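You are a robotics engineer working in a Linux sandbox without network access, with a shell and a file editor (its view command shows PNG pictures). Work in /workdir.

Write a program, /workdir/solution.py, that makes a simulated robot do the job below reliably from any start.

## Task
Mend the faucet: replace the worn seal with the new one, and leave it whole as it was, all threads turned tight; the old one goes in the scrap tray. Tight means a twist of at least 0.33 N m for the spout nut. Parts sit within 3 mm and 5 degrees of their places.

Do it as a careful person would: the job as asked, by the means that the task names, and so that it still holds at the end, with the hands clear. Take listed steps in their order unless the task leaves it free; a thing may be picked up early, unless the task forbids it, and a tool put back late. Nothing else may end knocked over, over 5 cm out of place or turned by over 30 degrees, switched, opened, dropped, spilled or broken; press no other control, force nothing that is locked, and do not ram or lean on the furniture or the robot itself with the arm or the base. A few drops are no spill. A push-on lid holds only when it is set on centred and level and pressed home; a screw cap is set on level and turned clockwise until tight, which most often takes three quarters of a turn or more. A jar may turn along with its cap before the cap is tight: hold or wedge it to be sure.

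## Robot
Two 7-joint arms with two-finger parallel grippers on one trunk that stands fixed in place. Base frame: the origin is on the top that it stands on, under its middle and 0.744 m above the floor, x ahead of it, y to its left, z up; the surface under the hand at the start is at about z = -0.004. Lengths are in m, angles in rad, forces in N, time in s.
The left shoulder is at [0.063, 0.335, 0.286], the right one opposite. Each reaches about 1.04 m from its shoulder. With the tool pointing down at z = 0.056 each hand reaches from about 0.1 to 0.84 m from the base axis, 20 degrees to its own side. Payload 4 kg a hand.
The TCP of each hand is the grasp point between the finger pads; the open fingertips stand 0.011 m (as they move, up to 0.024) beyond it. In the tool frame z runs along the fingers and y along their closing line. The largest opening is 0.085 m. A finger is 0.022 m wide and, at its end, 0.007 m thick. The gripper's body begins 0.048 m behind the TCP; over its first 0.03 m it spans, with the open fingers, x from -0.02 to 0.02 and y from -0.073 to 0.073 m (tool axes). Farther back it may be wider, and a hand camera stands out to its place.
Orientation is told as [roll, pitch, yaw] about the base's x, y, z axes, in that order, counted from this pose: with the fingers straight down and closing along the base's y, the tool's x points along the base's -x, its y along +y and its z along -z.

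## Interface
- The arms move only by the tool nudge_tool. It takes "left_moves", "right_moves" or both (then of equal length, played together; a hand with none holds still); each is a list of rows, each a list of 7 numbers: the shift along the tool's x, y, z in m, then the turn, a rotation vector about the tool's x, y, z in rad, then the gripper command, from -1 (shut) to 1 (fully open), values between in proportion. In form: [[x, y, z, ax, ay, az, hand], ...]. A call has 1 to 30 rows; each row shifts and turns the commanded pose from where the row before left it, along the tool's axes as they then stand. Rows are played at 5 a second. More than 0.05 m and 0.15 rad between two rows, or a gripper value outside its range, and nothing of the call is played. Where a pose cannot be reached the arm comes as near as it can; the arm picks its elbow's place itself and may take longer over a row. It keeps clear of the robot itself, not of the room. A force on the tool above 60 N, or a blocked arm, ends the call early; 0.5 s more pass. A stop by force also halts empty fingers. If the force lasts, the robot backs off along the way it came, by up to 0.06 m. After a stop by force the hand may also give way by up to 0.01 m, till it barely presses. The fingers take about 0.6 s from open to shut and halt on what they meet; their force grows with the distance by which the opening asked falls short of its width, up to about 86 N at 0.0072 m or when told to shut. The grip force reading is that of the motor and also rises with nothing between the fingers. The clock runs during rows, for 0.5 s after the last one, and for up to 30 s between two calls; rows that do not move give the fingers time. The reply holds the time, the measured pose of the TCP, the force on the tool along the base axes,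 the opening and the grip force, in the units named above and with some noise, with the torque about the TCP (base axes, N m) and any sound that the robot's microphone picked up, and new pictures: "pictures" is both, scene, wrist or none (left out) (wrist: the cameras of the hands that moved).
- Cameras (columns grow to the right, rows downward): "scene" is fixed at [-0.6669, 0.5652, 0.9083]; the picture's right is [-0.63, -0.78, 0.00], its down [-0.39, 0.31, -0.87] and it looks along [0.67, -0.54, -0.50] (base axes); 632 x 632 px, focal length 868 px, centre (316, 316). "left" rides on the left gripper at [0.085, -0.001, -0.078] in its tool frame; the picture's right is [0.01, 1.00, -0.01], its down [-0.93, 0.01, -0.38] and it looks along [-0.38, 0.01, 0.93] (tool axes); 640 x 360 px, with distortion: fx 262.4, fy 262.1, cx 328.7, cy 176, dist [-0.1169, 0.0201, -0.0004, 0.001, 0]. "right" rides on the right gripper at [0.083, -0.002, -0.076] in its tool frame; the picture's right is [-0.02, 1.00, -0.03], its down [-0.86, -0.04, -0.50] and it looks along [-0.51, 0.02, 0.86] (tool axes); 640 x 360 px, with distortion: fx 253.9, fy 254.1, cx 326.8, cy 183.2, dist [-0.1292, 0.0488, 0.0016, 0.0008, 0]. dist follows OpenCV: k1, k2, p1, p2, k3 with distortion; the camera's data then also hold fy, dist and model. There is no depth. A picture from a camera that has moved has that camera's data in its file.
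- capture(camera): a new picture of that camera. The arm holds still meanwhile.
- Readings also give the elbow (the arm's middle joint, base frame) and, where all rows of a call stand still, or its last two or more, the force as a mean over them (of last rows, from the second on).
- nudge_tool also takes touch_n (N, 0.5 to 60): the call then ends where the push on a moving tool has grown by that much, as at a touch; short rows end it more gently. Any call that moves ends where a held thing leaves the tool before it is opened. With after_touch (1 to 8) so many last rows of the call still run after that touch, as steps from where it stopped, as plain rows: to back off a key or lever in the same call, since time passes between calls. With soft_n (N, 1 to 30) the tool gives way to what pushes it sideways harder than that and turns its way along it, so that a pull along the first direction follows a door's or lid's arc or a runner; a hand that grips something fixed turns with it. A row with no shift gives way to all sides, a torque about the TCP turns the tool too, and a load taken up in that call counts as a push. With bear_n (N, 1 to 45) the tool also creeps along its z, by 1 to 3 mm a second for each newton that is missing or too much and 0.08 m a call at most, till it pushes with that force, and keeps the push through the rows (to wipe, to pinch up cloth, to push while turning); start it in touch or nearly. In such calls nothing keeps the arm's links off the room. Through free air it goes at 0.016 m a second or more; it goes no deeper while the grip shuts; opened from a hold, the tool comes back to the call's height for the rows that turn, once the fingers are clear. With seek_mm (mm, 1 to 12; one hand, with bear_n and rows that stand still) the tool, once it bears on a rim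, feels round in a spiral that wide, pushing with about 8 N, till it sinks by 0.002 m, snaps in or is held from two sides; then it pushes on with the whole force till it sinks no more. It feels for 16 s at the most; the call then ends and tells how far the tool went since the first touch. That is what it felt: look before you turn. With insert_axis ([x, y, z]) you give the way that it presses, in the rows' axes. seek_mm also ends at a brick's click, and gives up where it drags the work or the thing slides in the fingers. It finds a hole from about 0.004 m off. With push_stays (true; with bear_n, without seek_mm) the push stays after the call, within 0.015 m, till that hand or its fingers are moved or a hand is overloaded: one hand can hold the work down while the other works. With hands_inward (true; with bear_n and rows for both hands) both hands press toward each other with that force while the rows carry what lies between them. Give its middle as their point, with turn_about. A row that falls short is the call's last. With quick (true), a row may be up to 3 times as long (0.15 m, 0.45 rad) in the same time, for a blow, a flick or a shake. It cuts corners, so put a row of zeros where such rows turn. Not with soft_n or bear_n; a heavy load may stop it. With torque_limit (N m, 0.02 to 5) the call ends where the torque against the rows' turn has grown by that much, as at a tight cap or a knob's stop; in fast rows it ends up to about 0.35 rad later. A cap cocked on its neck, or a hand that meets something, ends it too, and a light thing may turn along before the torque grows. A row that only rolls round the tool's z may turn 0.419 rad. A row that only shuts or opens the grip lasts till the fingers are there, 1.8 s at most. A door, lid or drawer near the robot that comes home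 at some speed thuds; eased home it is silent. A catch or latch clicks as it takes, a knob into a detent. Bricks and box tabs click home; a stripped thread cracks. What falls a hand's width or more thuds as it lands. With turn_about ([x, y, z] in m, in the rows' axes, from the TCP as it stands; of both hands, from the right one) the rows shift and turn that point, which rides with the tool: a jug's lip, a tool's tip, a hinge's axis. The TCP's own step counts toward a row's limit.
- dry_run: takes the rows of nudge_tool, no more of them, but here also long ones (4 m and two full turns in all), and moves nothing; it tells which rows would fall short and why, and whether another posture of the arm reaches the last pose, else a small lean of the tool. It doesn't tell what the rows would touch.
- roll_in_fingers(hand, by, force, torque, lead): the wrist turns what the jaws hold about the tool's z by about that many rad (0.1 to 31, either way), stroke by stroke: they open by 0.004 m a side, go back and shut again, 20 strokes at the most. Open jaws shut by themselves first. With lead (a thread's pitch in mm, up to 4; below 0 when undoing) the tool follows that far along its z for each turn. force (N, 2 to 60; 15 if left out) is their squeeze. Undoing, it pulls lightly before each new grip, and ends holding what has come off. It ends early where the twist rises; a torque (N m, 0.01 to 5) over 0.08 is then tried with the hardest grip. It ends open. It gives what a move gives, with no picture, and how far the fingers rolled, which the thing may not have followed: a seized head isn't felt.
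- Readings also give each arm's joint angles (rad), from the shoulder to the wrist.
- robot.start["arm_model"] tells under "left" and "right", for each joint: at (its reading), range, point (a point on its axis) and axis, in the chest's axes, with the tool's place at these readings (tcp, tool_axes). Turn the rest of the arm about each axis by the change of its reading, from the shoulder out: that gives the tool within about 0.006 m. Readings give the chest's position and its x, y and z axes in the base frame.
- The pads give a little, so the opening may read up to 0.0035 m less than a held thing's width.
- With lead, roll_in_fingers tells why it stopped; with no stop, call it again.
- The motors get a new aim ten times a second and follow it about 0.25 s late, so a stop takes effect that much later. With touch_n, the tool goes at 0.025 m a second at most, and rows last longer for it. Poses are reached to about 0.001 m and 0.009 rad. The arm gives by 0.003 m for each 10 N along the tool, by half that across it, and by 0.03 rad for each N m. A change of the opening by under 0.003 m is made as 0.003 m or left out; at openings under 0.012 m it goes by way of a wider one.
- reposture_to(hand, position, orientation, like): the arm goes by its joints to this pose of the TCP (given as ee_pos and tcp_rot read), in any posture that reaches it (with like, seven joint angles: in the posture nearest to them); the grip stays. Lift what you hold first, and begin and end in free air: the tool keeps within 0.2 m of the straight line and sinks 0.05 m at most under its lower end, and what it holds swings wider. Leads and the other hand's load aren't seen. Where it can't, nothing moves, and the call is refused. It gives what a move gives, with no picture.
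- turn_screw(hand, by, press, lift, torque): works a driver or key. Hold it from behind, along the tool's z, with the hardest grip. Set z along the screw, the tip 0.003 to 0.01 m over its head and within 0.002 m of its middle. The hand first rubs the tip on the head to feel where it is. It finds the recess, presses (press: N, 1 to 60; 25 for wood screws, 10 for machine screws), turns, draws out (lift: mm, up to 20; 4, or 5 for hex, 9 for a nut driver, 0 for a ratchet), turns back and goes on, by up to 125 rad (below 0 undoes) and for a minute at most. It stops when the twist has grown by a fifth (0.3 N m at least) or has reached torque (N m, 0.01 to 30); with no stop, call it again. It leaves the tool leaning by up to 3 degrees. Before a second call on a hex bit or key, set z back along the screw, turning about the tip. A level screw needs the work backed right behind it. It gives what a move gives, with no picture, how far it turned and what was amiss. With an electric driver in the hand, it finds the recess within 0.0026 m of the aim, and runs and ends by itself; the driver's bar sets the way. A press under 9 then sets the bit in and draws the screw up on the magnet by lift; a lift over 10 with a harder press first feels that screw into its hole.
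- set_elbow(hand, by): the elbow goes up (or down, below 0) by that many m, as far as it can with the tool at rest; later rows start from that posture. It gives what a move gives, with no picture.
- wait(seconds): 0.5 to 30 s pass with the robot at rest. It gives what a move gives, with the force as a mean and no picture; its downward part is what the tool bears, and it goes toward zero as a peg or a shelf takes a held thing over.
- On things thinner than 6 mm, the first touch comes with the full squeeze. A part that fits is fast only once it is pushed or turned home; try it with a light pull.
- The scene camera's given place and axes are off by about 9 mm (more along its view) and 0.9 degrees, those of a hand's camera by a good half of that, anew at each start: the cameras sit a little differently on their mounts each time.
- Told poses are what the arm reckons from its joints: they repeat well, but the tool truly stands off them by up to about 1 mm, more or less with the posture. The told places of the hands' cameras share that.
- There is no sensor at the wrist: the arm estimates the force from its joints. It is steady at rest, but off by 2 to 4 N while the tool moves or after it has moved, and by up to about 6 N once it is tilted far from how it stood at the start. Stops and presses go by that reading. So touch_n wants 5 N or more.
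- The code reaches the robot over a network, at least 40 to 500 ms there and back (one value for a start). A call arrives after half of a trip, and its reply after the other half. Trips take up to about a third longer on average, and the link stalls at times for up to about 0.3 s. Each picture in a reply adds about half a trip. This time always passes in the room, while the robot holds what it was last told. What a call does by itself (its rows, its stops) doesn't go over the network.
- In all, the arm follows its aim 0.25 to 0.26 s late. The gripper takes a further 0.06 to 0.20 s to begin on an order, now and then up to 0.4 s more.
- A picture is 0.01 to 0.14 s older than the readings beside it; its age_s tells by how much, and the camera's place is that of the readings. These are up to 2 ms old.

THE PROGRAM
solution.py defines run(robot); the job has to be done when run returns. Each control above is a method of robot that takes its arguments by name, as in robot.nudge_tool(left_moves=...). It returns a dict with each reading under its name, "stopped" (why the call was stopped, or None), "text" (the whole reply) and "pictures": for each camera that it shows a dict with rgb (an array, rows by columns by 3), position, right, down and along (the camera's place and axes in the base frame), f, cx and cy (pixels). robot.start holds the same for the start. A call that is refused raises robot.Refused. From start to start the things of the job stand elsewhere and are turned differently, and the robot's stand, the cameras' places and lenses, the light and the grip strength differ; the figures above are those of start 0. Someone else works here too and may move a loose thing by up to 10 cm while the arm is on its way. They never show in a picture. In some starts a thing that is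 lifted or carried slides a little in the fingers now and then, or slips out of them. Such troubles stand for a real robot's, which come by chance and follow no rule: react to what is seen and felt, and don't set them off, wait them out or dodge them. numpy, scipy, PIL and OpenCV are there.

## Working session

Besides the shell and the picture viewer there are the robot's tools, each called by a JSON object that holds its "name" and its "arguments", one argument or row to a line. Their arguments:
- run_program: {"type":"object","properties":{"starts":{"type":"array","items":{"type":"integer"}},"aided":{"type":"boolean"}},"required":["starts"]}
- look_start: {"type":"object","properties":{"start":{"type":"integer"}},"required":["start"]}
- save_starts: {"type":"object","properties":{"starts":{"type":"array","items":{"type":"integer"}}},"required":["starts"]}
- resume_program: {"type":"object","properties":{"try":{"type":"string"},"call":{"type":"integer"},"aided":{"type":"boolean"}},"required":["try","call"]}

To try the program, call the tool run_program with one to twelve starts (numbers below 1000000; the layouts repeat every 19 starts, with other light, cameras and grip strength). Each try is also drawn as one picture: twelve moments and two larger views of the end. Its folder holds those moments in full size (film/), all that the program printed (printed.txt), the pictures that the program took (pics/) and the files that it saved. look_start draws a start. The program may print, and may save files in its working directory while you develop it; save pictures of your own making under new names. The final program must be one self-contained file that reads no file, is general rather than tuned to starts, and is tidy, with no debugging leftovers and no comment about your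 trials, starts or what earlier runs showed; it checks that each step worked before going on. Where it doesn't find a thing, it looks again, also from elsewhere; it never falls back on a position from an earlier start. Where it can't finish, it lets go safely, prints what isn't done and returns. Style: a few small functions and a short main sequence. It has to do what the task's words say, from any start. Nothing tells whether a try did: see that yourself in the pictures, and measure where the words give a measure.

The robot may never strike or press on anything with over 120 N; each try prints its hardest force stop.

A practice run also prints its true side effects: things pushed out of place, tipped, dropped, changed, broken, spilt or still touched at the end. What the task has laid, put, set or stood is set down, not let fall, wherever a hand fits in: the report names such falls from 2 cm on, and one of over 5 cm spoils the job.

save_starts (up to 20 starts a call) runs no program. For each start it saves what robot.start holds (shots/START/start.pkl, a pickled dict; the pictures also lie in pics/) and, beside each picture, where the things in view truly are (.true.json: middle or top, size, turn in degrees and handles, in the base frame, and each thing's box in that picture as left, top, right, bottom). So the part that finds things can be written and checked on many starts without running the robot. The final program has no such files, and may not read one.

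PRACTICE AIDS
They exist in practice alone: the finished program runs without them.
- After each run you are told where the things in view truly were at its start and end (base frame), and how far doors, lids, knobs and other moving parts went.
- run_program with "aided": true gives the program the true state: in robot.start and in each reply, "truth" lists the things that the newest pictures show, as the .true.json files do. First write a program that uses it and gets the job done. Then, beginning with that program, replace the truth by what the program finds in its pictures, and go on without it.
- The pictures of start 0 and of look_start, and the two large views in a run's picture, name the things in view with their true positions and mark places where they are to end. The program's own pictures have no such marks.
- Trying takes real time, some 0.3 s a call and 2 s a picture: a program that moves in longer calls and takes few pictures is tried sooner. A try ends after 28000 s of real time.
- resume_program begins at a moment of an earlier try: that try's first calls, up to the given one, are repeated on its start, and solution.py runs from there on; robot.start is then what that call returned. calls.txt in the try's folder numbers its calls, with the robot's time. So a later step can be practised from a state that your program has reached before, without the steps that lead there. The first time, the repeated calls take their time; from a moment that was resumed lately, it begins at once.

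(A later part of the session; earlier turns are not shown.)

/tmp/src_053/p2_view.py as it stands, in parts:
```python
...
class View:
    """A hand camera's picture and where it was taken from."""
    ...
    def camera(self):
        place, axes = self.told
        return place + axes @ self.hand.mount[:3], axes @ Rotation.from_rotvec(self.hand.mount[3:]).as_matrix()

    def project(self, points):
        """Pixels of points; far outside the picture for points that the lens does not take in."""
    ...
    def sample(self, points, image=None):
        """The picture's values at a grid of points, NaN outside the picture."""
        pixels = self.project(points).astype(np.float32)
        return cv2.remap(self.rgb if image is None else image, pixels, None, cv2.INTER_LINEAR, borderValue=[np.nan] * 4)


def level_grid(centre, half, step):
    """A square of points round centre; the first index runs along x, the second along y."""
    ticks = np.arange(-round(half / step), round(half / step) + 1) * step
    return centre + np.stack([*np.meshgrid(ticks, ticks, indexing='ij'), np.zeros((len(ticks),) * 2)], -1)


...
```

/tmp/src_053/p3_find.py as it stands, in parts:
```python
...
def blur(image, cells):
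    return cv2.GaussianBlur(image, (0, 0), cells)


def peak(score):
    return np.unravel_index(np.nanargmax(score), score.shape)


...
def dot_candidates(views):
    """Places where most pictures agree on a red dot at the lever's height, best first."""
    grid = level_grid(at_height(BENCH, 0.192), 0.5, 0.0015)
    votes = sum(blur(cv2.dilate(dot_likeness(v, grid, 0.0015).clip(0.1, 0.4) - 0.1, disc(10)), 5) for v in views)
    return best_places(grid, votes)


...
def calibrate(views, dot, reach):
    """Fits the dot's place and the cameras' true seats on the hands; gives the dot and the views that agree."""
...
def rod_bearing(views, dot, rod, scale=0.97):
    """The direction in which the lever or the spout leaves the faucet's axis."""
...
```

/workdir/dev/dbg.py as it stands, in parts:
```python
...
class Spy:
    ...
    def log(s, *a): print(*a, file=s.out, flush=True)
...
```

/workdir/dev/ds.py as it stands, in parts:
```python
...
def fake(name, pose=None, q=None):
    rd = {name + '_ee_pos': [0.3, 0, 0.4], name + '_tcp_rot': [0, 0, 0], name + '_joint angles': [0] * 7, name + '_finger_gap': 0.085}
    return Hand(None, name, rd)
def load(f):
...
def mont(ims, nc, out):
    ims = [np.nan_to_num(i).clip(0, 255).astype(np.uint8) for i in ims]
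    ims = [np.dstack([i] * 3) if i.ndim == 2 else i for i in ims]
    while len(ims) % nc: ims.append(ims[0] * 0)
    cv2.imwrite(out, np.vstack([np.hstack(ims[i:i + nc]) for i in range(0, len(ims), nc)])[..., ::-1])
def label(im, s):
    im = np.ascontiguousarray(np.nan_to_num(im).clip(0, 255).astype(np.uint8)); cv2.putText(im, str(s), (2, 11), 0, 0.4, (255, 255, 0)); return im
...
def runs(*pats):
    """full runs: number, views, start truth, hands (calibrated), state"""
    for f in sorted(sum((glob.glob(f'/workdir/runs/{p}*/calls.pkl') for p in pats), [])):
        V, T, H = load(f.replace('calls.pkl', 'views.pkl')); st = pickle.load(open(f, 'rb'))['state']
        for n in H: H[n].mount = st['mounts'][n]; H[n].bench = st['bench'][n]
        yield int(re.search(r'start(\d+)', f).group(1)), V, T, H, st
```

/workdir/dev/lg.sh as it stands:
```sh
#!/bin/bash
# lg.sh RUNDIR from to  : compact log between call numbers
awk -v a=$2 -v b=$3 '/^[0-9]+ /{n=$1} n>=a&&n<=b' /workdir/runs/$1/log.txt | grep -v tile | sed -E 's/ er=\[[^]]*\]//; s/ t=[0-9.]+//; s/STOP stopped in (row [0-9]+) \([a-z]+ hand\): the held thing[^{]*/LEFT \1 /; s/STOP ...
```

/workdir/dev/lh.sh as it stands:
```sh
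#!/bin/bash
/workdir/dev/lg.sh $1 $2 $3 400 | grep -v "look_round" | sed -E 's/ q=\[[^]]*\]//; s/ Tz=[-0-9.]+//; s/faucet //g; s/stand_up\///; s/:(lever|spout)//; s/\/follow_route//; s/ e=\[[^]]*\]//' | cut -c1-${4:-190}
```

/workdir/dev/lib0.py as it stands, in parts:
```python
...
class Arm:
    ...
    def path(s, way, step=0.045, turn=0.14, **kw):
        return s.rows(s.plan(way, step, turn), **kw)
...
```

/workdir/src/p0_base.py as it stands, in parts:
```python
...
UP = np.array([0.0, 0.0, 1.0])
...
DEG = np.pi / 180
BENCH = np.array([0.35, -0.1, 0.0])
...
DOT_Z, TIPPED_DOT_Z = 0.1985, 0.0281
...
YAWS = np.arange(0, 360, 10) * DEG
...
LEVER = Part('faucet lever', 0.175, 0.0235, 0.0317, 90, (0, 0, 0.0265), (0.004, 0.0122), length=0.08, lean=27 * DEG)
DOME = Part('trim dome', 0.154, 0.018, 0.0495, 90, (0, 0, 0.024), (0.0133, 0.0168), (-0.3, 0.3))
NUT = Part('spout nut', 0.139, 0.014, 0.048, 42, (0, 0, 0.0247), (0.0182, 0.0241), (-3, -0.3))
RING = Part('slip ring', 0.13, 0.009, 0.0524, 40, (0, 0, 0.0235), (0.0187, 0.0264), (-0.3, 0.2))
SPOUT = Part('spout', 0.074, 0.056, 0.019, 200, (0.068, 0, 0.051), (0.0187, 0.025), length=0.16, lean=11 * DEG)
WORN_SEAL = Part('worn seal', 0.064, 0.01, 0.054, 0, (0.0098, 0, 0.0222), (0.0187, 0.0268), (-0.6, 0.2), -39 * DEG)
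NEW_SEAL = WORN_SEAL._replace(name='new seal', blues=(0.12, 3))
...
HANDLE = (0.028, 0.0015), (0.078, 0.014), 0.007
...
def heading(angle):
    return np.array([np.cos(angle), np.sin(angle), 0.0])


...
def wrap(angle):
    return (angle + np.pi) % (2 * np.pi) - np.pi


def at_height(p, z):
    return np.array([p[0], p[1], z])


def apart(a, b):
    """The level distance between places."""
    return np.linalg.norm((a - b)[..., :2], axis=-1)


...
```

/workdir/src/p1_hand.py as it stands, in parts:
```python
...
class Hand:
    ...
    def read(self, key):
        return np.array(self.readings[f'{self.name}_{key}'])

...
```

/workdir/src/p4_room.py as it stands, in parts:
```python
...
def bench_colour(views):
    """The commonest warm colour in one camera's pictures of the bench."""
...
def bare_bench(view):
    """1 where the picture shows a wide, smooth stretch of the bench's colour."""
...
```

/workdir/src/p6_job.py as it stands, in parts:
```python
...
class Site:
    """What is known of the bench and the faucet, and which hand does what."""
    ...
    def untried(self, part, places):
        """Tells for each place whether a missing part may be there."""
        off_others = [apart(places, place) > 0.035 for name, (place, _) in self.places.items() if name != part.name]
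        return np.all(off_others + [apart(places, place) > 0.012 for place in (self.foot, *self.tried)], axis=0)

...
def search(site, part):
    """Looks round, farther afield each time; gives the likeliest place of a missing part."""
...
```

```bash
cd /workdir && dev/lh.sh 057_start291 415 434 200; echo; dev/lh.sh 057_start296 92 100 150; grep -n "roomiest" runs/057_start294/log.txt | sed -n 5,12p; python3 - <<'P'
exec(open('/workdir/dev/ds.py').read())
ims=[]
for n,a,b in (296,92,100),(297,92,100),(292,140,161):
    V,T,H=load(f'/workdir/runs/057_start{n}/views.pkl')
    ims+=[label(v.rgb,f"{n} {v.raw['n']}") for v in V if a<=v.raw['n']<=b][:4]
mont(ims,2,'/workdir/v/a.png')
P
```

```text
418 trial/edge_trial/seize/jaws:worn r p=[241.2 135.8 370.1] a=[-156 -0 0] F=[-1 -2 0] g=74.5/74 ff=0.1
 roomiest [85 126 28] [4 35 -0] margin 0.045 ease 0.34
419 trial/edge_trial/seize/hover/descend/travel:worn r p=[219.7 134.7 307.5] a=[3 8 -0] F=[-0 -1 0] g=74.5/74 ff=0
420 trial/edge_trial/seize/hover/descend/travel:worn r p=[84.6 126.6 88.0] a=[4 35 -0] F=[0 -1 2] g=74.5/74 ff=0.1
421 trial/edge_trial/seize/straddle/jaws:worn r p=[84.9 126.6 88.2] a=[4 35 -0] F=[0 -1 2] g=74.5/74.3 ff=0
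422 trial/edge_trial/seize/straddle/line:worn r p=[84.3 126.3 58.2] a=[4 35 -0] F=[0 0 2] g=74.5/74.3 ff=0.1
423 trial/edge_trial/seize/straddle/sink:worn r p=[85 126.2 28.5] a=[4 35 -0] F=[0 -1 1] g=74.5/74.3 ff=0
424 trial/edge_trial/seize/grip/jaws:worn r p=[84.4 126.8 32.6] a=[4 35 1] F=[1 -0 5] g=44.1/44.3 ff=9.5 LEFT row 3 * worn seal [76 127 22] yaw -65 tilt 90 in r [0.8 0.7 13.5]
425 trial/edge_trial/seize/grip/jaws:worn r p=[84.9 126.7 29.5] a=[4 35 0] F=[-1 -0 -1] g=53.6/44.3 ff=0.1 LEFT row 2 * worn seal [79 126 18] yaw -69 tilt 90 in r [-1.7 -0.4 12.8]
 roomiest [336 122 43] [130 0 0] margin 0.015 ease 0.25
426 trial/lay_aside/descend/travel l p=[336.7 122 344.0] a=[130 0 0] F=[2 -0 -0] g=18.9/0 ff=32.8 {'left hand out of reach, approached as far as the arm can': 'row 22 (row 22: the arm would meet the o
427 trial/lay_aside/descend/travel/line l p=[336.5 122.3 370.1] a=[130 0 -0] F=[2 0 -2] g=18.9/0 ff=32.8 * spout [332 128 356] yaw 130 tilt 2 in l [-7.3 -0.2 14.1]
428 trial/lay_aside/descend/travel/swing_aside/swing l p=[359.7 480.1 449.7] a=[-90 10 0] F=[2 1 -2] g=18.9/0 ff=33.1 * spout [359 476 435] yaw -90 tilt 11 in l [-6.5 -0.7 13.8]
429 trial/lay_aside/descend/travel l p=[337.1 122.4 343.3] a=[130 -0 -0] F=[2 -0 -0] g=18.9/0 ff=32.8 {'left hand out of reach, approached as far as the arm can': 'row 22 (row 22: the arm would meet t
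430 give_up/jaws r p=[84.8 127.8 32.0] a=[4 35 0] F=[0 -1 -0] g=55.6/55.7 ff=0.1 * spout [333 128 329] yaw 131 tilt 2 in l [-7 -0.5 14.2] * worn seal [80 128 18] yaw -65 tilt 90 in r [-4.1 0.5 14.2]
431 give_up/park/travel r p=[88.2 127.6 32.3] a=[4 35 0] F=[0 -1 2] g=55.6/55.7 ff=0 STOP stopped in row 1 (right hand): the arm was blocked (upper arm on something outside); the commanded pose is now
 roomiest [196 -328 31] [70 11 0] margin 0.001 ease 0.03
432 give_up/lay_aside/descend/travel l p=[211.5 -251.3 334.8] a=[71 1 -0] F=[7 5 4] g=18.9/0 ff=33.2 {'the right upper arm leant on something, up to 13 N': '', 'stops so far': 1} * spout [213 -245 320
433 give_up/lay_aside/descend/travel l p=[207.9 -258.4 314.9] a=[71 2 -0] F=[4 1 4] g=18.9/0 ff=32.7 {'left hand out of reach, approached as far as the arm can': 'row 1 (row 1: the arm would meet the 
434 give_up/lay_aside/descend/travel/line l p=[205.4 -258.6 366.1] a=[70 2 0] F=[2 0 -2] g=18.9/0 ff=32.1 {'the right upper arm leant on something, up to 6 N': '', 'stops so far': 1} * spout [206 -253



92 trial/edge_trial/pick_up/jaws:dome l p=[540.4 310.1 75.3] a=[-150 0 0] F=[1 -0 -1] g=85.1/85 ff=0.1
 roomiest [540 319 13] [-90 -41 0] margin 0.041 ease 0.86
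93 trial/edge_trial/pick_up/hover/descend/travel:dome l p=[539.7 477.8 310.3] a=[-90 -8 -0] F=[1 1 1] g=85.1/85 ff=0
94 trial/edge_trial/pick_up/hover/descend/travel:dome l p=[540.2 319 72.9] a=[-90 -41 0] F=[2 -1 -1] g=85.1/85 ff=0.1 * trim dome [530 366 0] yaw 97 t
95 trial/edge_trial/pick_up/look:dome pic 24
 sighted False trim dome [540 310 -9.0] 0 err [10 -56.0]
 roomiest [540 310 121] [40 0 0] margin 0.040 ease 0.45
96 trial/edge_trial/pick_up/look_again/descend/travel:dome l p=[549.7 375.7 370.3] a=[114 -0 -0] F=[1 0 1] g=85.1/85 ff=0
97 trial/edge_trial/pick_up/look_again/descend/travel:dome l p=[539.4 309.6 334.6] a=[40 -0 0] F=[1 -1 0] g=85.1/85 ff=0
98 trial/edge_trial/pick_up/look_again/descend/travel:dome l p=[539.6 310.2 120.7] a=[40 -0 0] F=[2 -0 1] g=85.1/85 ff=0
99 trial/edge_trial/pick_up/look_again/look:dome pic 25
 sighted False trim dome [540 310 -9.0] 0 err [10 -56.0]
100 trial/edge_trial/make_way/park/travel:seal l p=[400.8 411.5 433.5] a=[-139 0 0] F=[2 -1 -1] g=85.1/85 ff=0.1

115:   roomiest [260 -270 22] [40 0 0] margin 0.038 ease 0.24
125:   roomiest [253 -264 20] [-40 -41 0] margin 0.023 ease 0.20
138:   roomiest [218 -309 31] [70 49 -0] margin 0.039 ease 0.28
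170:   roomiest [209 -315 32] [72 35 0] margin 0.030 ease 0.25
180:   roomiest [152 14 16] [110 -35 0] margin 0.020 ease 0.37
194:   roomiest [82 -150 20] [-150 -41 0] margin 0.039 ease 0.25
207:   roomiest [49 141 33] [30 49 0] margin 0.027 ease 0.22
238:   roomiest [37 133 34] [29 35 0] margin 0.010 ease 0.07
```

View /workdir/v/a.png

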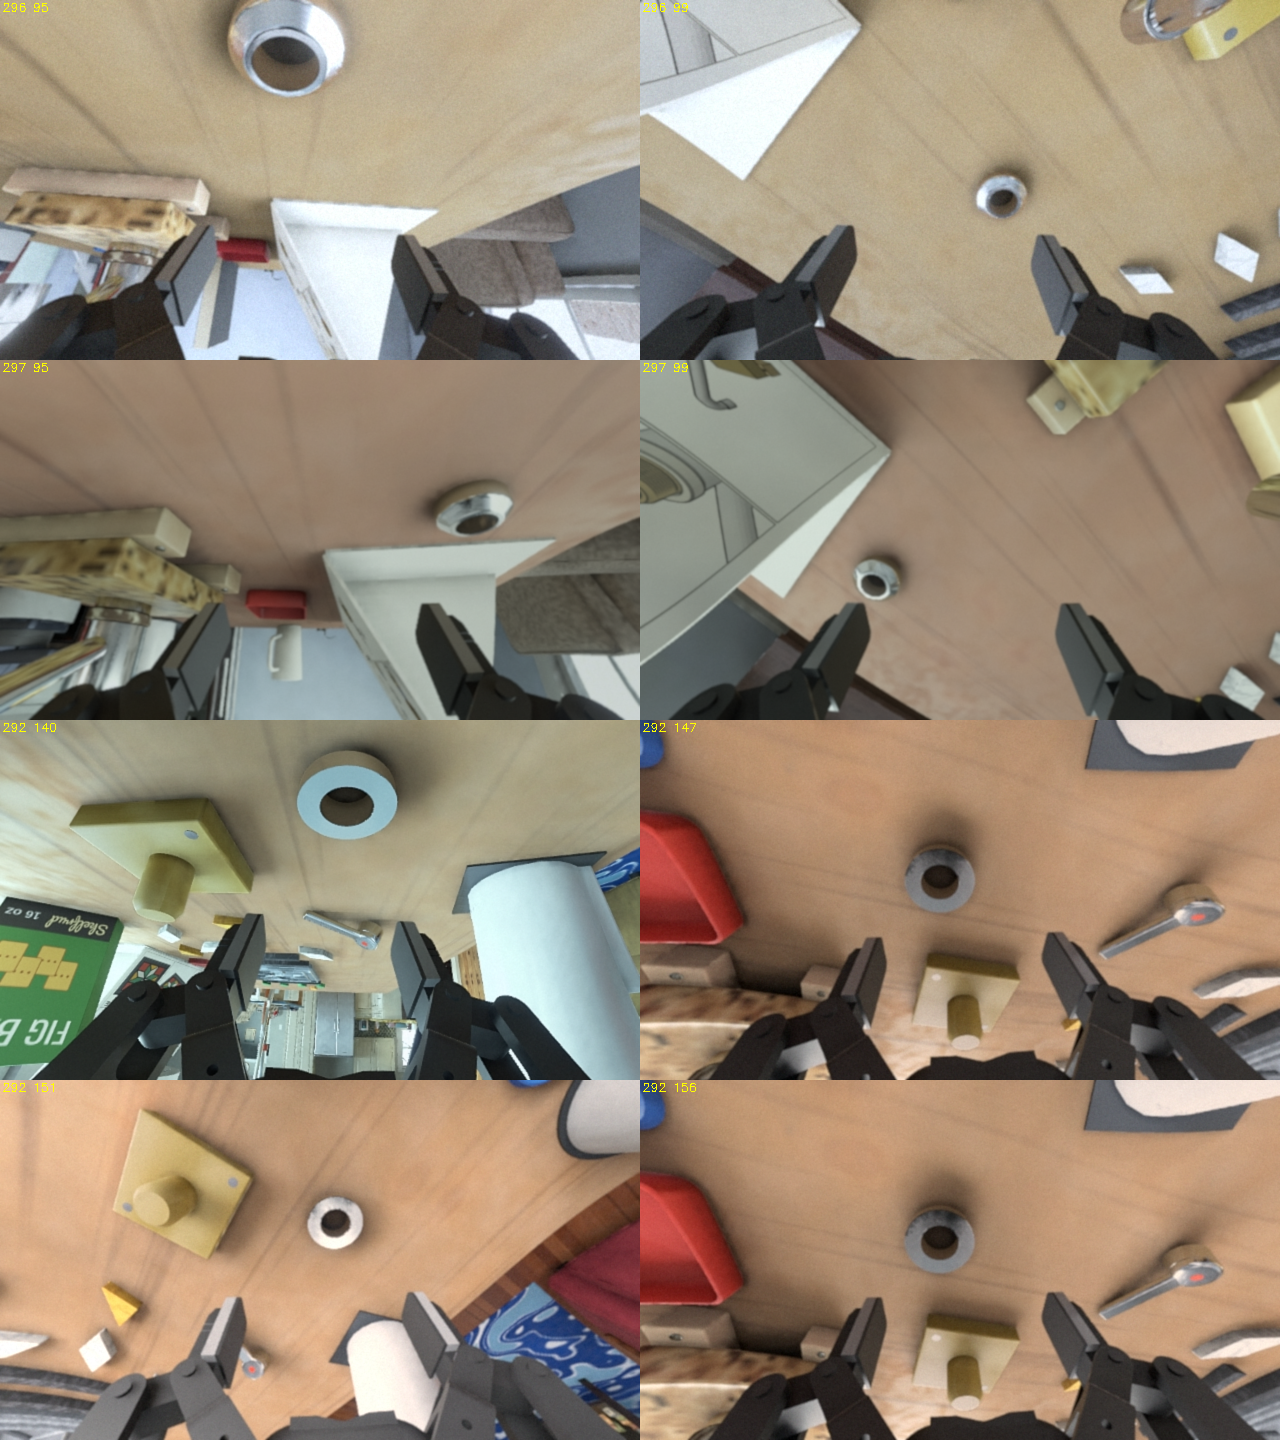

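```bash
cd /workdir && grep -E "^(424|425) " runs/057_start291/log.txt | cut -c150-520; python3 - <<'P'
import pickle
D=pickle.load(open('/workdir/runs/057_start291/calls.pkl','rb'))
for c in D['calls']:
    if c['n'] in (424,425): print(c['reply']['stopped'])
P
dev/lh.sh 057_start293 168 178 260 | tail -9; echo; dev/lh.sh 057_start296 254 262 260| tail -8; echo; dev/lh.sh 057_start296 362 376 170 | tail -16
```

```text
5  STOP stopped in row 3 (right hand): the held thing left the tool; the commanded pose is now the measured one 
f=0.1  STOP stopped in row 2 (right hand): the held thing left the tool; the commanded pose is now the measured one 
stopped in row 3 (right hand): the held thing left the tool; the commanded pose is now the measured one
stopped in row 2 (right hand): the held thing left the tool; the commanded pose is now the measured one

177 trial/edge_trial/seize/jaws:seal l p=[550.4 232.7 370.3] a=[124 0 0] F=[-2 -0 -1] g=74.1/74 ff=0.7
 roomiest [513 293 15] [70 -39 -0] margin 0.016 ease 0.10
178 make_way/park/travel:nut l p=[359.3 480.2 450.2] a=[-90 10 -0] F=[-1 -1 -1] g=74.1/74 ff=0



261 trial/edge_trial/seize/jaws:nut l p=[489.9 455.5 369.5] a=[151 0 0] F=[-0 -2 -1] g=68.3/68 ff=0.1
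262 make_way/park/travel:ring l p=[360.5 479.9 450.4] a=[-90 10 -0] F=[1 -0 -0] g=68.3/68 ff=0
 roomiest [359 158 139] [-10 0 0] margin 0.070 ease 0.89


364 trial/edge_trial/pick_up/hover/descend/travel:worn r p=[322.2 252.9 315.2] a=[30 -7 0] F=[-3 -0 1] g=85.1/85 ff=0
365 trial/edge_trial/pick_up/hover/descend/travel:worn r p=[492.5 406.4 73.2] a=[30 -41 -0] F=[-2 -0 -1] g=85.1/85 ff=0
366 trial/edge_trial/pick_up/look:worn pic 55
 sighted True worn seal [500.5 410 -9.0] 0 err [0.5 0.0]
367 trial/edge_trial/pick_up/travel:worn r p=[493.2 405.7 53.2] a=[30 -41 -0] F=[1 -1 -0] g=85.1/85 ff=0
368 trial/edge_trial/pick_up/straddle/jaws:worn r p=[493.2 405.7 53.5] a=[30 -41 -0] F=[0 -1 -1] g=72.4/71.7 ff=0
369 trial/edge_trial/pick_up/straddle/line:worn r p=[493.6 405.9 44.7] a=[30 -41 -0] F=[-0 -0 -0] g=72.4/71.7 ff=0
370 trial/edge_trial/pick_up/straddle/sink:worn r p=[493.9 407.2 21.2] a=[30 -41 -1] F=[-1 -2 6] g=72.8/71.7 ff=2.4 * trim dome [535 359 0] yaw 100 tilt 0 in r [5.6 -62.1
371 trial/edge_trial/pick_up/straddle/sink:worn r p=[493.9 407.2 21.1] a=[30 -41 -1] F=[-1 -2 7] g=72.8/71.7 ff=2.5
372 trial/edge_trial/pick_up/straddle/sink:worn r p=[493.9 407.2 21.1] a=[30 -41 -1] F=[-1 -2 7] g=72.8/71.7 ff=1.7
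373 trial/edge_trial/pick_up/straddle/sink:worn r p=[493.9 407.2 21.1] a=[30 -41 -1] F=[-1 -2 7] g=72.8/71.7 ff=2.5
374 trial/edge_trial/pick_up/straddle/sink:worn r p=[493.9 407.2 21.1] a=[30 -41 -1] F=[-1 -2 7] g=72.8/71.7 ff=2
375 trial/edge_trial/pick_up/straddle/sink:worn r p=[492.8 405.8 21.4] a=[30 -41 -0] F=[1 -2 2] g=72.4/71.7 ff=0.1 * trim dome [534 358 0] yaw 100 tilt 0 in r [5.3 -61.9 
 roomiest [600 458 42] [90 0 0] margin 0.033 ease 0.70
376 trial/lay_aside/descend/travel l p=[599.2 457.6 333.3] a=[90 0 0] F=[2 -0 -3] g=17.5/0 ff=50.5 * spout [599 460 319] yaw 90 tilt 2 in l [-2.4 0.2 14.3] * trim dome [5
```

```bash
cd /workdir && python3 - <<'P'
import glob,re
for f in sorted(glob.glob('runs/0[345]*/log.txt')):
    L=[l for l in open(f) if re.match(r'\d+ t=',l)]
    for k,l in enumerate(L):
        if 'left the tool' in l and re.search(r':(seal|worn) ',l):
            out=[]
            for m in L[k-1:k+3]:
                out.append(m.split()[2].split('/')[-1][:10]+' '+re.search(r'g=\S+ ff=\S+',m).group(0)+('!' if 'left the tool' in m else ''))
            print(f[5:18],l.split()[0],' | '.join(out))
P
```

```text
041_start179/ 205 sink:seal g=73.2/73.1 ff=0.1 | jaws:seal g=45.1/43.1 ff=3.6! | jaws:seal g=42.0/43.1 ff=3.9 | line:seal g=42.0/43.1 ff=3.9
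041_start191/ 151 line:seal g=41.9/41.4 ff=3.9 | follow_rou g=41.2/41.4 ff=0.0! | jaws:seal g=69.1/69.4 ff=0.1 | line:seal g=69.1/69.4 ff=0.0
042_start213/ 214 jaws:worn g=39.0/40.5 ff=5.8 | follow_rou g=41.3/40.5 ff=1.4! | jaws:worn g=68.8/68.5 ff=0.1 | line:worn g=68.8/68.5 ff=0.1
042_start224/ 99 line:seal g=42.4/44.4 ff=5.7 | follow_rou g=44.8/44.4 ff=0.0! | jaws:seal g=72.8/72.4 ff=0.0 | line:seal g=72.8/72.4 ff=0.1
042_start224/ 239 line:worn g=43.5/44.4 ff=5.9 | sink:worn g=43.5/44.4 ff=6.2! | jaws:worn g=59.6/59.4 ff=0.1 | line:worn g=59.6/59.4 ff=0.1
043_start232/ 255 follow_rou g=38.9/40.5 ff=4.5 | follow_rou g=40.9/40.5 ff=0.4! | jaws:worn g=68.6/68.5 ff=0.1 | line:worn g=68.6/68.5 ff=0.1
043_start234/ 197 line:seal g=44.8/44.3 ff=3.4 | follow_rou g=44.5/44.3 ff=0.2! | jaws:seal g=72.4/72.3 ff=0.1 | line:seal g=72.4/72.3 ff=0.0
045_start241/ 194 line:worn g=40.8/42.2 ff=5.3 | sink:worn g=40.8/42.2 ff=6.0! | jaws:worn g=57.6/57.2 ff=0.1 | line:worn g=58.0/57.2 ff=0.0
049_start259/ 201 line:worn g=40.3/40.5 ff=4.1 | sink:worn g=40.3/40.5 ff=5.4! | jaws:worn g=55.1/55.5 ff=0.0 | line:worn g=55.1/55.5 ff=0.0
049_start261/ 192 jaws:worn g=43.3/44.5 ff=4.9 | follow_rou g=42.4/44.5 ff=0.2! | jaws:worn g=72.4/72.5 ff=0.0 | line:worn g=72.4/72.5 ff=0.1
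053_start273/ 242 line:worn g=42.0/43.5 ff=5.3 | sink:worn g=42.3/43.5 ff=6.4! | jaws:worn g=59.2/58.5 ff=0.0 | line:worn g=59.2/58.5 ff=0.0
053_start276/ 273 line:seal g=42.0/41.6 ff=3.7 | follow_rou g=42.0/41.6 ff=4.1! | jaws:seal g=69.6/69.6 ff=0.1 | line:seal g=69.6/69.6 ff=0.0
054_start279/ 200 line:worn g=41.6/42.2 ff=5.2 | sink:worn g=41.9/42.2 ff=5.4! | jaws:worn g=57.6/57.2 ff=0.0 | line:worn g=57.6/57.2 ff=0.1
057_start290/ 186 follow_rou g=40.8/41.6 ff=4.6 | sink:seal g=41.2/41.6 ff=5.6! | jaws:seal g=64.0/63.6 ff=0.1 | line:seal g=64.0/63.6 ff=0.1
057_start291/ 424 sink:worn g=74.5/74.3 ff=0.0 | jaws:worn g=44.1/44.3 ff=9.5! | jaws:worn g=53.6/44.3 ff=0.1! | follow_rou g=18.9/0.0 ff=32.8
057_start291/ 425 jaws:worn g=44.1/44.3 ff=9.5! | jaws:worn g=53.6/44.3 ff=0.1! | follow_rou g=18.9/0.0 ff=32.8 | line:spout g=18.9/0.0 ff=32.8
057_start295/ 189 follow_rou g=38.7/41.5 ff=5.2 | sink:seal g=40.3/41.5 ff=5.0! | jaws:seal g=63.2/63.5 ff=0.1 | line:seal g=63.2/63.5 ff=0.0
057_start296/ 115 follow_rou g=39.5/41.7 ff=5.2 | sink:seal g=41.3/41.7 ff=4.8! | follow_rou g=40.9/41.7 ff=4.2 | follow_rou g=40.9/41.7 ff=4.5
```

```bash
cd /workdir && cat > dev/eds.py <<'P'
exec(open('/workdir/dev/ds.py').read())
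import json, os
from PIL import Image
PARTS={p.name:p for p in (DOME,NUT,RING,WORN_SEAL,NEW_SEAL,LEVER,SPOUT)}
def mksite(V,foot,scale,facing):
    s=Site.__new__(Site); s.views=V; s.foot=np.array(foot); s.scale=scale; s.facing=facing; s.places={}; s.tried=[]; s.searched=[]
    return s
def from_pics(run):
    H={n:fake(n) for n in('left','right')}; V={}
    for f in sorted(glob.glob(f'/workdir/runs/{run}/pics/*t.png')):
        d=json.load(open(f[:-3]+'json')); d['rgb']=np.array(Image.open(f).convert('RGB')); k=os.path.basename(f)[:-4]
        V[k]=View(H[k[4:]],d)
    S=[v for k,v in V.items() if int(k[:3])<72]
    for h in H.values(): h.bench=bench_colour([v for v in S[:8] if v.hand is h])
    dot=next(dot_candidates(S[:8])); dot,_=calibrate(S[:8],dot,.03); dot,_=calibrate(S,dot,.02)
    return V,S,dot,rod_bearing(S,dot,HANDLE)
def cases(pats=('057',)):
    for n,V,T,H,st in runs(*pats):
        f=[g for p in pats for g in glob.glob(f'/workdir/runs/{p}_start{n}/edge.pkl')]
        if not f: continue
        site=mksite([v for v in V if v.tag.split('/')[0] in('start','survey','find_faucet','map_bench')],st['foot'],st['scale'],st['yaws']['faucet lever'])
        for e in pickle.load(open(f[0],'rb')):
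            part=PARTS[e['name']]; c=np.array(e['truth']['centre'])
            if e['truth']['tilt']!=90: c=e['places'][part.name]+part.height/2*heading(e['yaw'])
            site.places={k:(v,YAWS) for k,v in e['places'].items()}
            yield n,site,part,V[e['first']:e['first']+4],V[e['first']+4:e['first']+8],at_height(c,site.foot[2]),e['yaw']
    for n,z,part,a,b,c,pl in ((1030,-.009,WORN_SEAL,(266,269,272,274),(279,281,285,287),(.447,.041),{'faucet lever':(.42,.044,0)}),(1033,-.002,RING,(319,321,324,326),(319,321,324,326),(.218,.324),{})):
        V,S,dot,facing=from_pics(f'056_start{n}'); site=mksite(S,at_height(dot,z),(dot[2]-z)/DOT_Z,facing)
        site.places={k:(np.array(v),YAWS) for k,v in pl.items()}
        yield n,site,part,*([v for k,v in V.items() if int(k[:3]) in ks] for ks in (a,b)),at_height(c,z),np.nan
P
cat > dev/t48.py <<'P'
exec(open('/workdir/dev/eds.py').read())
ims=[]
for n,site,part,far,near,c,yaw in cases():
    for v in far[:2]+near[:2]:
        u=v.project(c+0.025*UP)
        ims.append(label(cv2.resize(cv2.getRectSubPix(v.rgb.astype(np.uint8),(53,53),tuple(map(float,u.clip(0,639)))),None,fx=2,fy=2,interpolation=cv2.INTER_CUBIC),f'{n} {part.name[:4]}'))
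mont(ims,12,'/workdir/v/a.png')
P
python3 dev/t48.py
```

```text
(no output)
```

View /workdir/v/a.png

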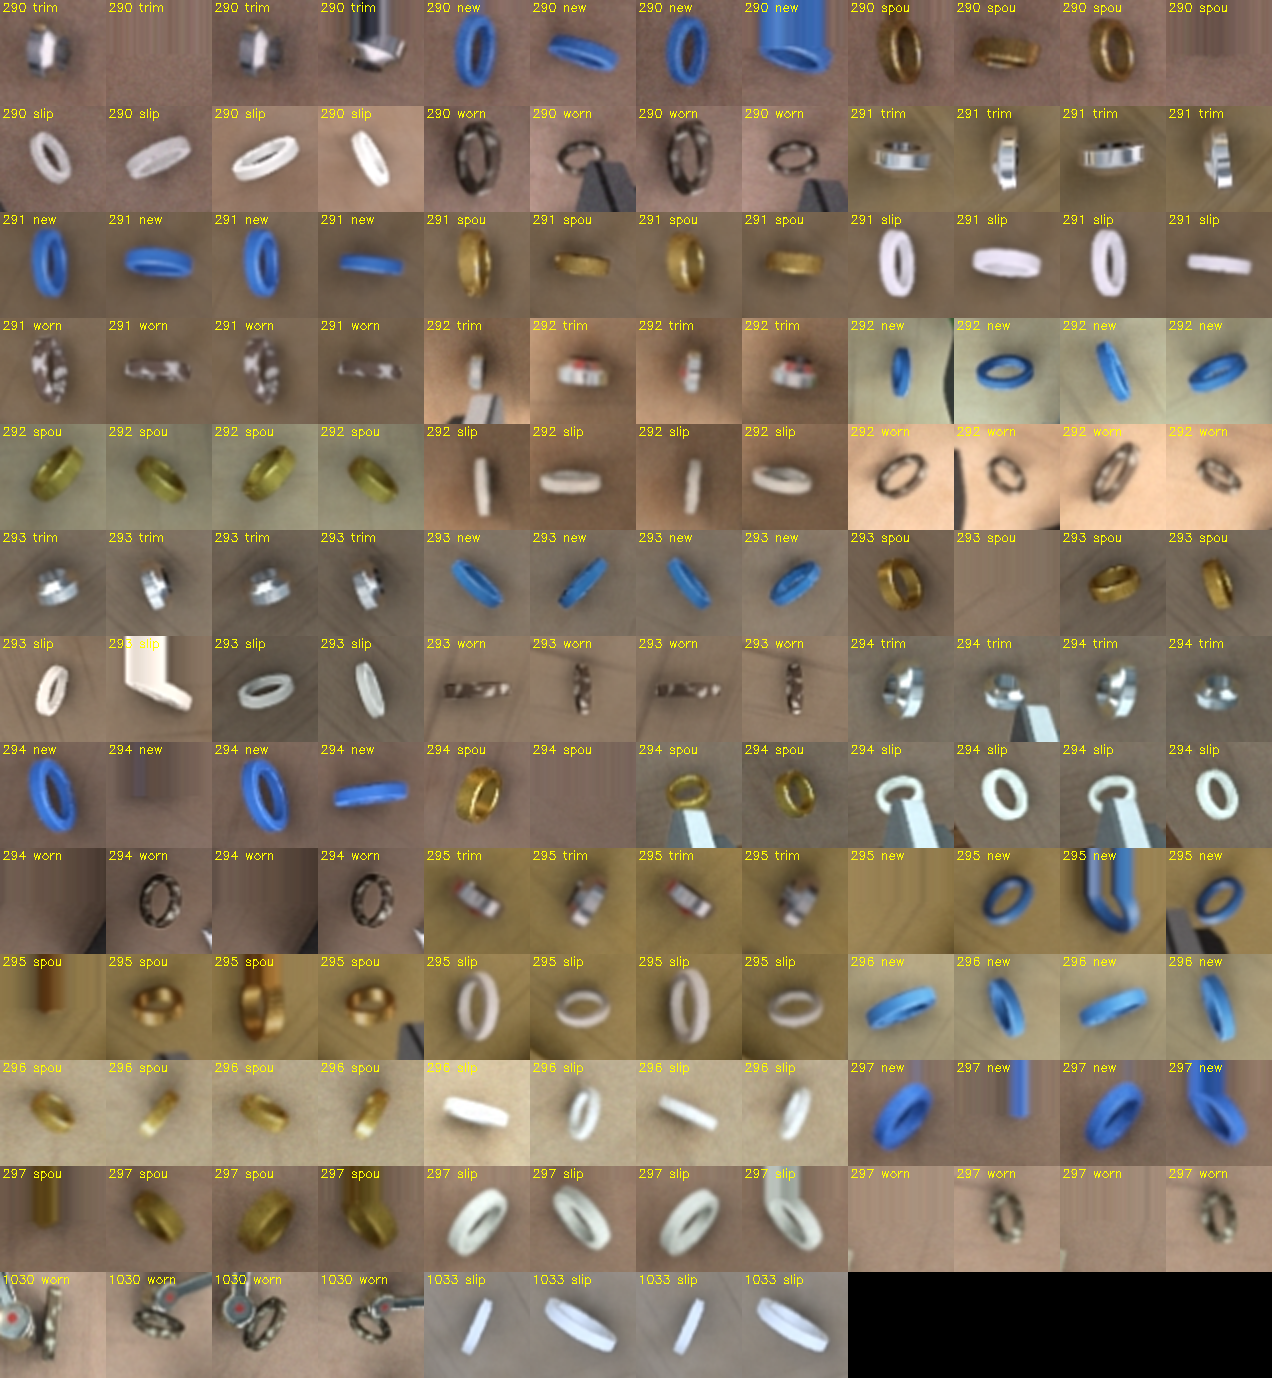

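```bash
cd /workdir && cat > dev/t49.py <<'P'
exec(open('/workdir/dev/eds.py').read())
import time
def standing_outline(view, middles, axis, radius, thickness):
    """How clearly a picture shows the outline of a disc that stands on its edge, for each of some middles."""
    turns = np.arange(0, 360, 20)[:, None] * DEG
    spokes = np.cos(turns) * np.cross(axis, UP) + np.sin(turns) * UP
    sights = middles[:, None] - view.camera()[0]
    out = np.cross(np.cross(axis, spokes), sights) * (sights @ axis + 1e-9)[..., None]
    out /= np.linalg.norm(out, axis=-1, keepdims=True)
    outline = middles[:, None] + radius * spokes + np.sign(out @ axis)[..., None] * thickness / 2 * axis
    light = np.log(blur(view.rgb, 0.6) + 20)
    inner, outer, beyond = (view.sample(outline + reach * out, light) for reach in REACH)
    step = np.linalg.norm(inner - outer, axis=-1) - K * np.linalg.norm(outer - beyond, axis=-1)
    return np.sqrt(step.clip(0, CAP) / CAP).mean(1)
def seen_bare(views, grid):
    seen = np.array([view.sample(grid, bare_bench(view)) for view in views])
    return np.nansum(seen, 0), np.isfinite(seen).sum(0)
def standing_pose(site, views, part, mask=None):
    radius = site.scale * part.width / 2
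    grid = level_grid(at_height(BENCH, site.foot[2]), 0.66, 0.002)
    top = grid + (2 * radius - 0.004) * UP
    if not hasattr(site,'old'): a, n = seen_bare(site.views, top); site.old = a / (n + 1)
    a, n = seen_bare(views, top)
    new = blur(site.old.clip(max=0.5) * (n - 3 * a).clip(0, 3), 1) * site.untried(part, grid) / 1.5
    if mask is not None: new *= apart(grid, mask) > 0.06
    order = np.argsort(new, None)[-3000:]; spots = grid.reshape(-1, 3)[order]; new = new.ravel()[order]
    S = np.array([[standing_outline(v, spots + radius * UP, heading(yaw), radius, site.scale * (0.009 if part is DOME else part.height)) for v in views] for yaw in YAWS[:18]])
    S = np.sort(np.nan_to_num(S, nan=0.2), 1)[:, -3:].mean(1)
    i, j = peak(S * new ** 0.25)
    return S[i, j], new[j], spots[j], YAWS[i]
REACH=(-0.0025,0.0025,0.006); K=1.5; CAP=0.25
if __name__=='__main__':
  for n,site,part,far,near,c,yaw in cases():
    o=[]; t=time.time()
    for vs in far,near:
        s,nw,p,y=standing_pose(site,vs,part); o.append(f'{s:.2f} new{nw:.2f} d{apart(p,c)*1e3:3.0f} y{wrap(2*(y-yaw))/2/DEG:4.0f}')
    s,nw,p,y=standing_pose(site,far,part,c)
    print(n,part.name[:4],*o,f'false {s:.2f} {nw:.2f}',f'{(time.time()-t)/3:.1f}s',sep=' | ',flush=True)
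P
timeout 570 python3 dev/t49.py
```

```text
290 | trim | 0.55 new1.00 d  5 y  10 | 0.54 new1.00 d  7 y  40 | false 0.60 0.58 | 1.9s
290 | new  | 0.92 new1.00 d  2 y  -0 | 0.99 new1.00 d  2 y  -0 | false 0.51 0.90 | 1.4s
290 | spou | 0.74 new1.00 d  1 y   0 | 0.88 new1.00 d  1 y   0 | false 0.53 0.96 | 1.4s
290 | slip | 0.98 new1.00 d  3 y   0 | 1.00 new1.00 d  1 y   0 | false 0.54 1.00 | 1.4s
290 | worn | 0.81 new1.00 d  3 y  -0 | 0.85 new1.00 d  1 y  -0 | false 0.57 1.00 | 1.4s
291 | trim | 0.76 new1.00 d  2 y  -0 | 0.73 new1.00 d  4 y  -0 | false 0.69 0.67 | 1.7s
291 | new  | 0.99 new1.00 d  2 y  -0 | 0.98 new1.00 d  2 y  -0 | false 0.60 0.84 | 1.4s
291 | spou | 0.82 new1.00 d  2 y  -0 | 0.87 new1.00 d  2 y  -0 | false 0.61 0.99 | 1.4s
291 | slip | 0.98 new1.00 d  0 y   0 | 1.00 new1.00 d  3 y   0 | false 0.61 0.86 | 1.4s
291 | worn | 0.69 new1.00 d  0 y   0 | 0.71 new1.00 d  0 y   0 | false 0.60 0.93 | 1.4s
292 | trim | 0.70 new1.00 d  4 y  -0 | 0.69 new1.00 d  4 y  -0 | false 0.57 0.96 | 1.6s
292 | new  | 1.00 new1.00 d  1 y  -0 | 1.00 new1.00 d  2 y  -0 | false 0.69 1.00 | 1.3s
292 | spou | 0.94 new1.00 d  4 y  -0 | 0.94 new1.00 d  4 y  -0 | false 0.81 1.00 | 1.4s
292 | slip | 1.00 new1.00 d 12 y  -0 | 1.00 new1.00 d 12 y  -0 | false 0.74 1.00 | 1.5s
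292 | worn | 0.94 new1.00 d 97 y   0 | 0.93 new1.00 d434 y   0 | false 0.94 1.00 | 1.5s
293 | trim | 0.76 new0.81 d158 y -80 | 0.73 new0.86 d156 y -80 | false 0.76 0.81 | 1.8s
293 | new  | 1.00 new1.00 d  1 y  -0 | 1.00 new1.00 d  1 y  -0 | false 0.53 0.91 | 1.6s
293 | spou | 0.85 new1.00 d  2 y  -0 | 0.94 new1.00 d  2 y  -0 | false 0.70 0.77 | 1.5s
293 | slip | 0.83 new1.00 d  1 y   0 | 1.00 new1.00 d  1 y   0 | false 0.78 0.71 | 1.5s
293 | worn | 0.80 new1.00 d  2 y  -0 | 0.82 new0.96 d  3 y  -0 | false 0.52 1.00 | 1.5s
294 | trim | 0.73 new1.00 d  6 y  10 | 0.76 new0.97 d172 y -90 | false 0.70 0.80 | 1.7s
294 | new  | 1.00 new1.00 d  1 y  -0 | 1.00 new1.00 d  1 y  -0 | false 0.58 0.99 | 1.4s
294 | spou | 0.97 new1.00 d  1 y  -0 | 0.92 new1.00 d  1 y  -0 | false 0.59 0.89 | 1.4s
294 | slip | 0.93 new1.00 d  2 y  -0 | 0.92 new1.00 d  2 y  -0 | false 0.77 1.00 | 1.3s
294 | worn | 0.62 new0.98 d626 y  60 | 0.59 new0.99 d626 y  60 | false 0.62 0.98 | 1.4s
295 | trim | 0.75 new0.96 d105 y  50 | 0.70 new0.88 d105 y  50 | false 0.75 0.96 | 1.6s
295 | new  | 0.86 new1.00 d  1 y  -0 | 0.78 new1.00 d  4 y -10 | false 0.64 0.95 | 1.3s
295 | spou | 0.80 new1.00 d  2 y   0 | 0.82 new0.99 d155 y -80 | false 0.78 0.91 | 1.3s
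295 | slip | 0.93 new1.00 d  1 y   0 | 0.96 new1.00 d  1 y   0 | false 0.67 0.96 | 1.3s
296 | new  | 1.00 new1.00 d  1 y   0 | 1.00 new1.00 d  1 y   0 | false 0.75 0.93 | 1.5s
296 | spou | 0.86 new1.00 d  0 y  -0 | 0.83 new1.00 d  0 y  -0 | false 0.65 0.99 | 1.4s
296 | slip | 0.94 new1.00 d  0 y  -0 | 0.97 new1.00 d  0 y  -0 | false 0.59 0.75 | 1.4s
297 | new  | 0.73 new1.00 d  2 y  -0 | 0.73 new1.00 d  2 y  -0 | false 0.75 0.78 | 1.5s
297 | spou | 0.86 new1.00 d  3 y  -0 | 0.94 new1.00 d  2 y  -0 | false 0.86 1.00 | 1.3s
297 | slip | 0.90 new1.00 d  4 y  -0 | 0.99 new1.00 d  2 y  -0 | false 0.72 0.97 | 1.3s
297 | worn | 0.75 new0.82 d465 y  -0 | 0.72 new0.86 d469 y  -0 | false 0.75 0.82 | 1.3s
1030 | worn | 0.65 new1.00 d519 y nan | 0.69 new1.00 d151 y nan | false 0.65 1.00 | 1.6s
1033 | slip | 1.00 new1.00 d  0 y nan | 1.00 new1.00 d  0 y nan | false 0.63 0.95 | 1.7s
```

```bash
cd /workdir && cat > dev/t50.py <<'P'
__name__='x'; exec(open('/workdir/dev/t49.py').read())
ims=[]
for n,site,part,far,near,c,yaw in cases():
    s,nw,p,y=standing_pose(site,far,part,c)
    if s>0.69 or n==1030:
      for v in far:
        u=v.project(p+0.025*UP)
        ims.append(label(cv2.resize(cv2.getRectSubPix(v.rgb.astype(np.uint8),(53,53),tuple(map(float,u.clip(0,639)))),None,fx=2,fy=2,interpolation=cv2.INTER_CUBIC),f'{n} {part.name[:4]} {s:.2f}'))
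mont(ims,12,'/workdir/v/a.png')
P
python3 dev/t50.py
```

```text
(no output)
```

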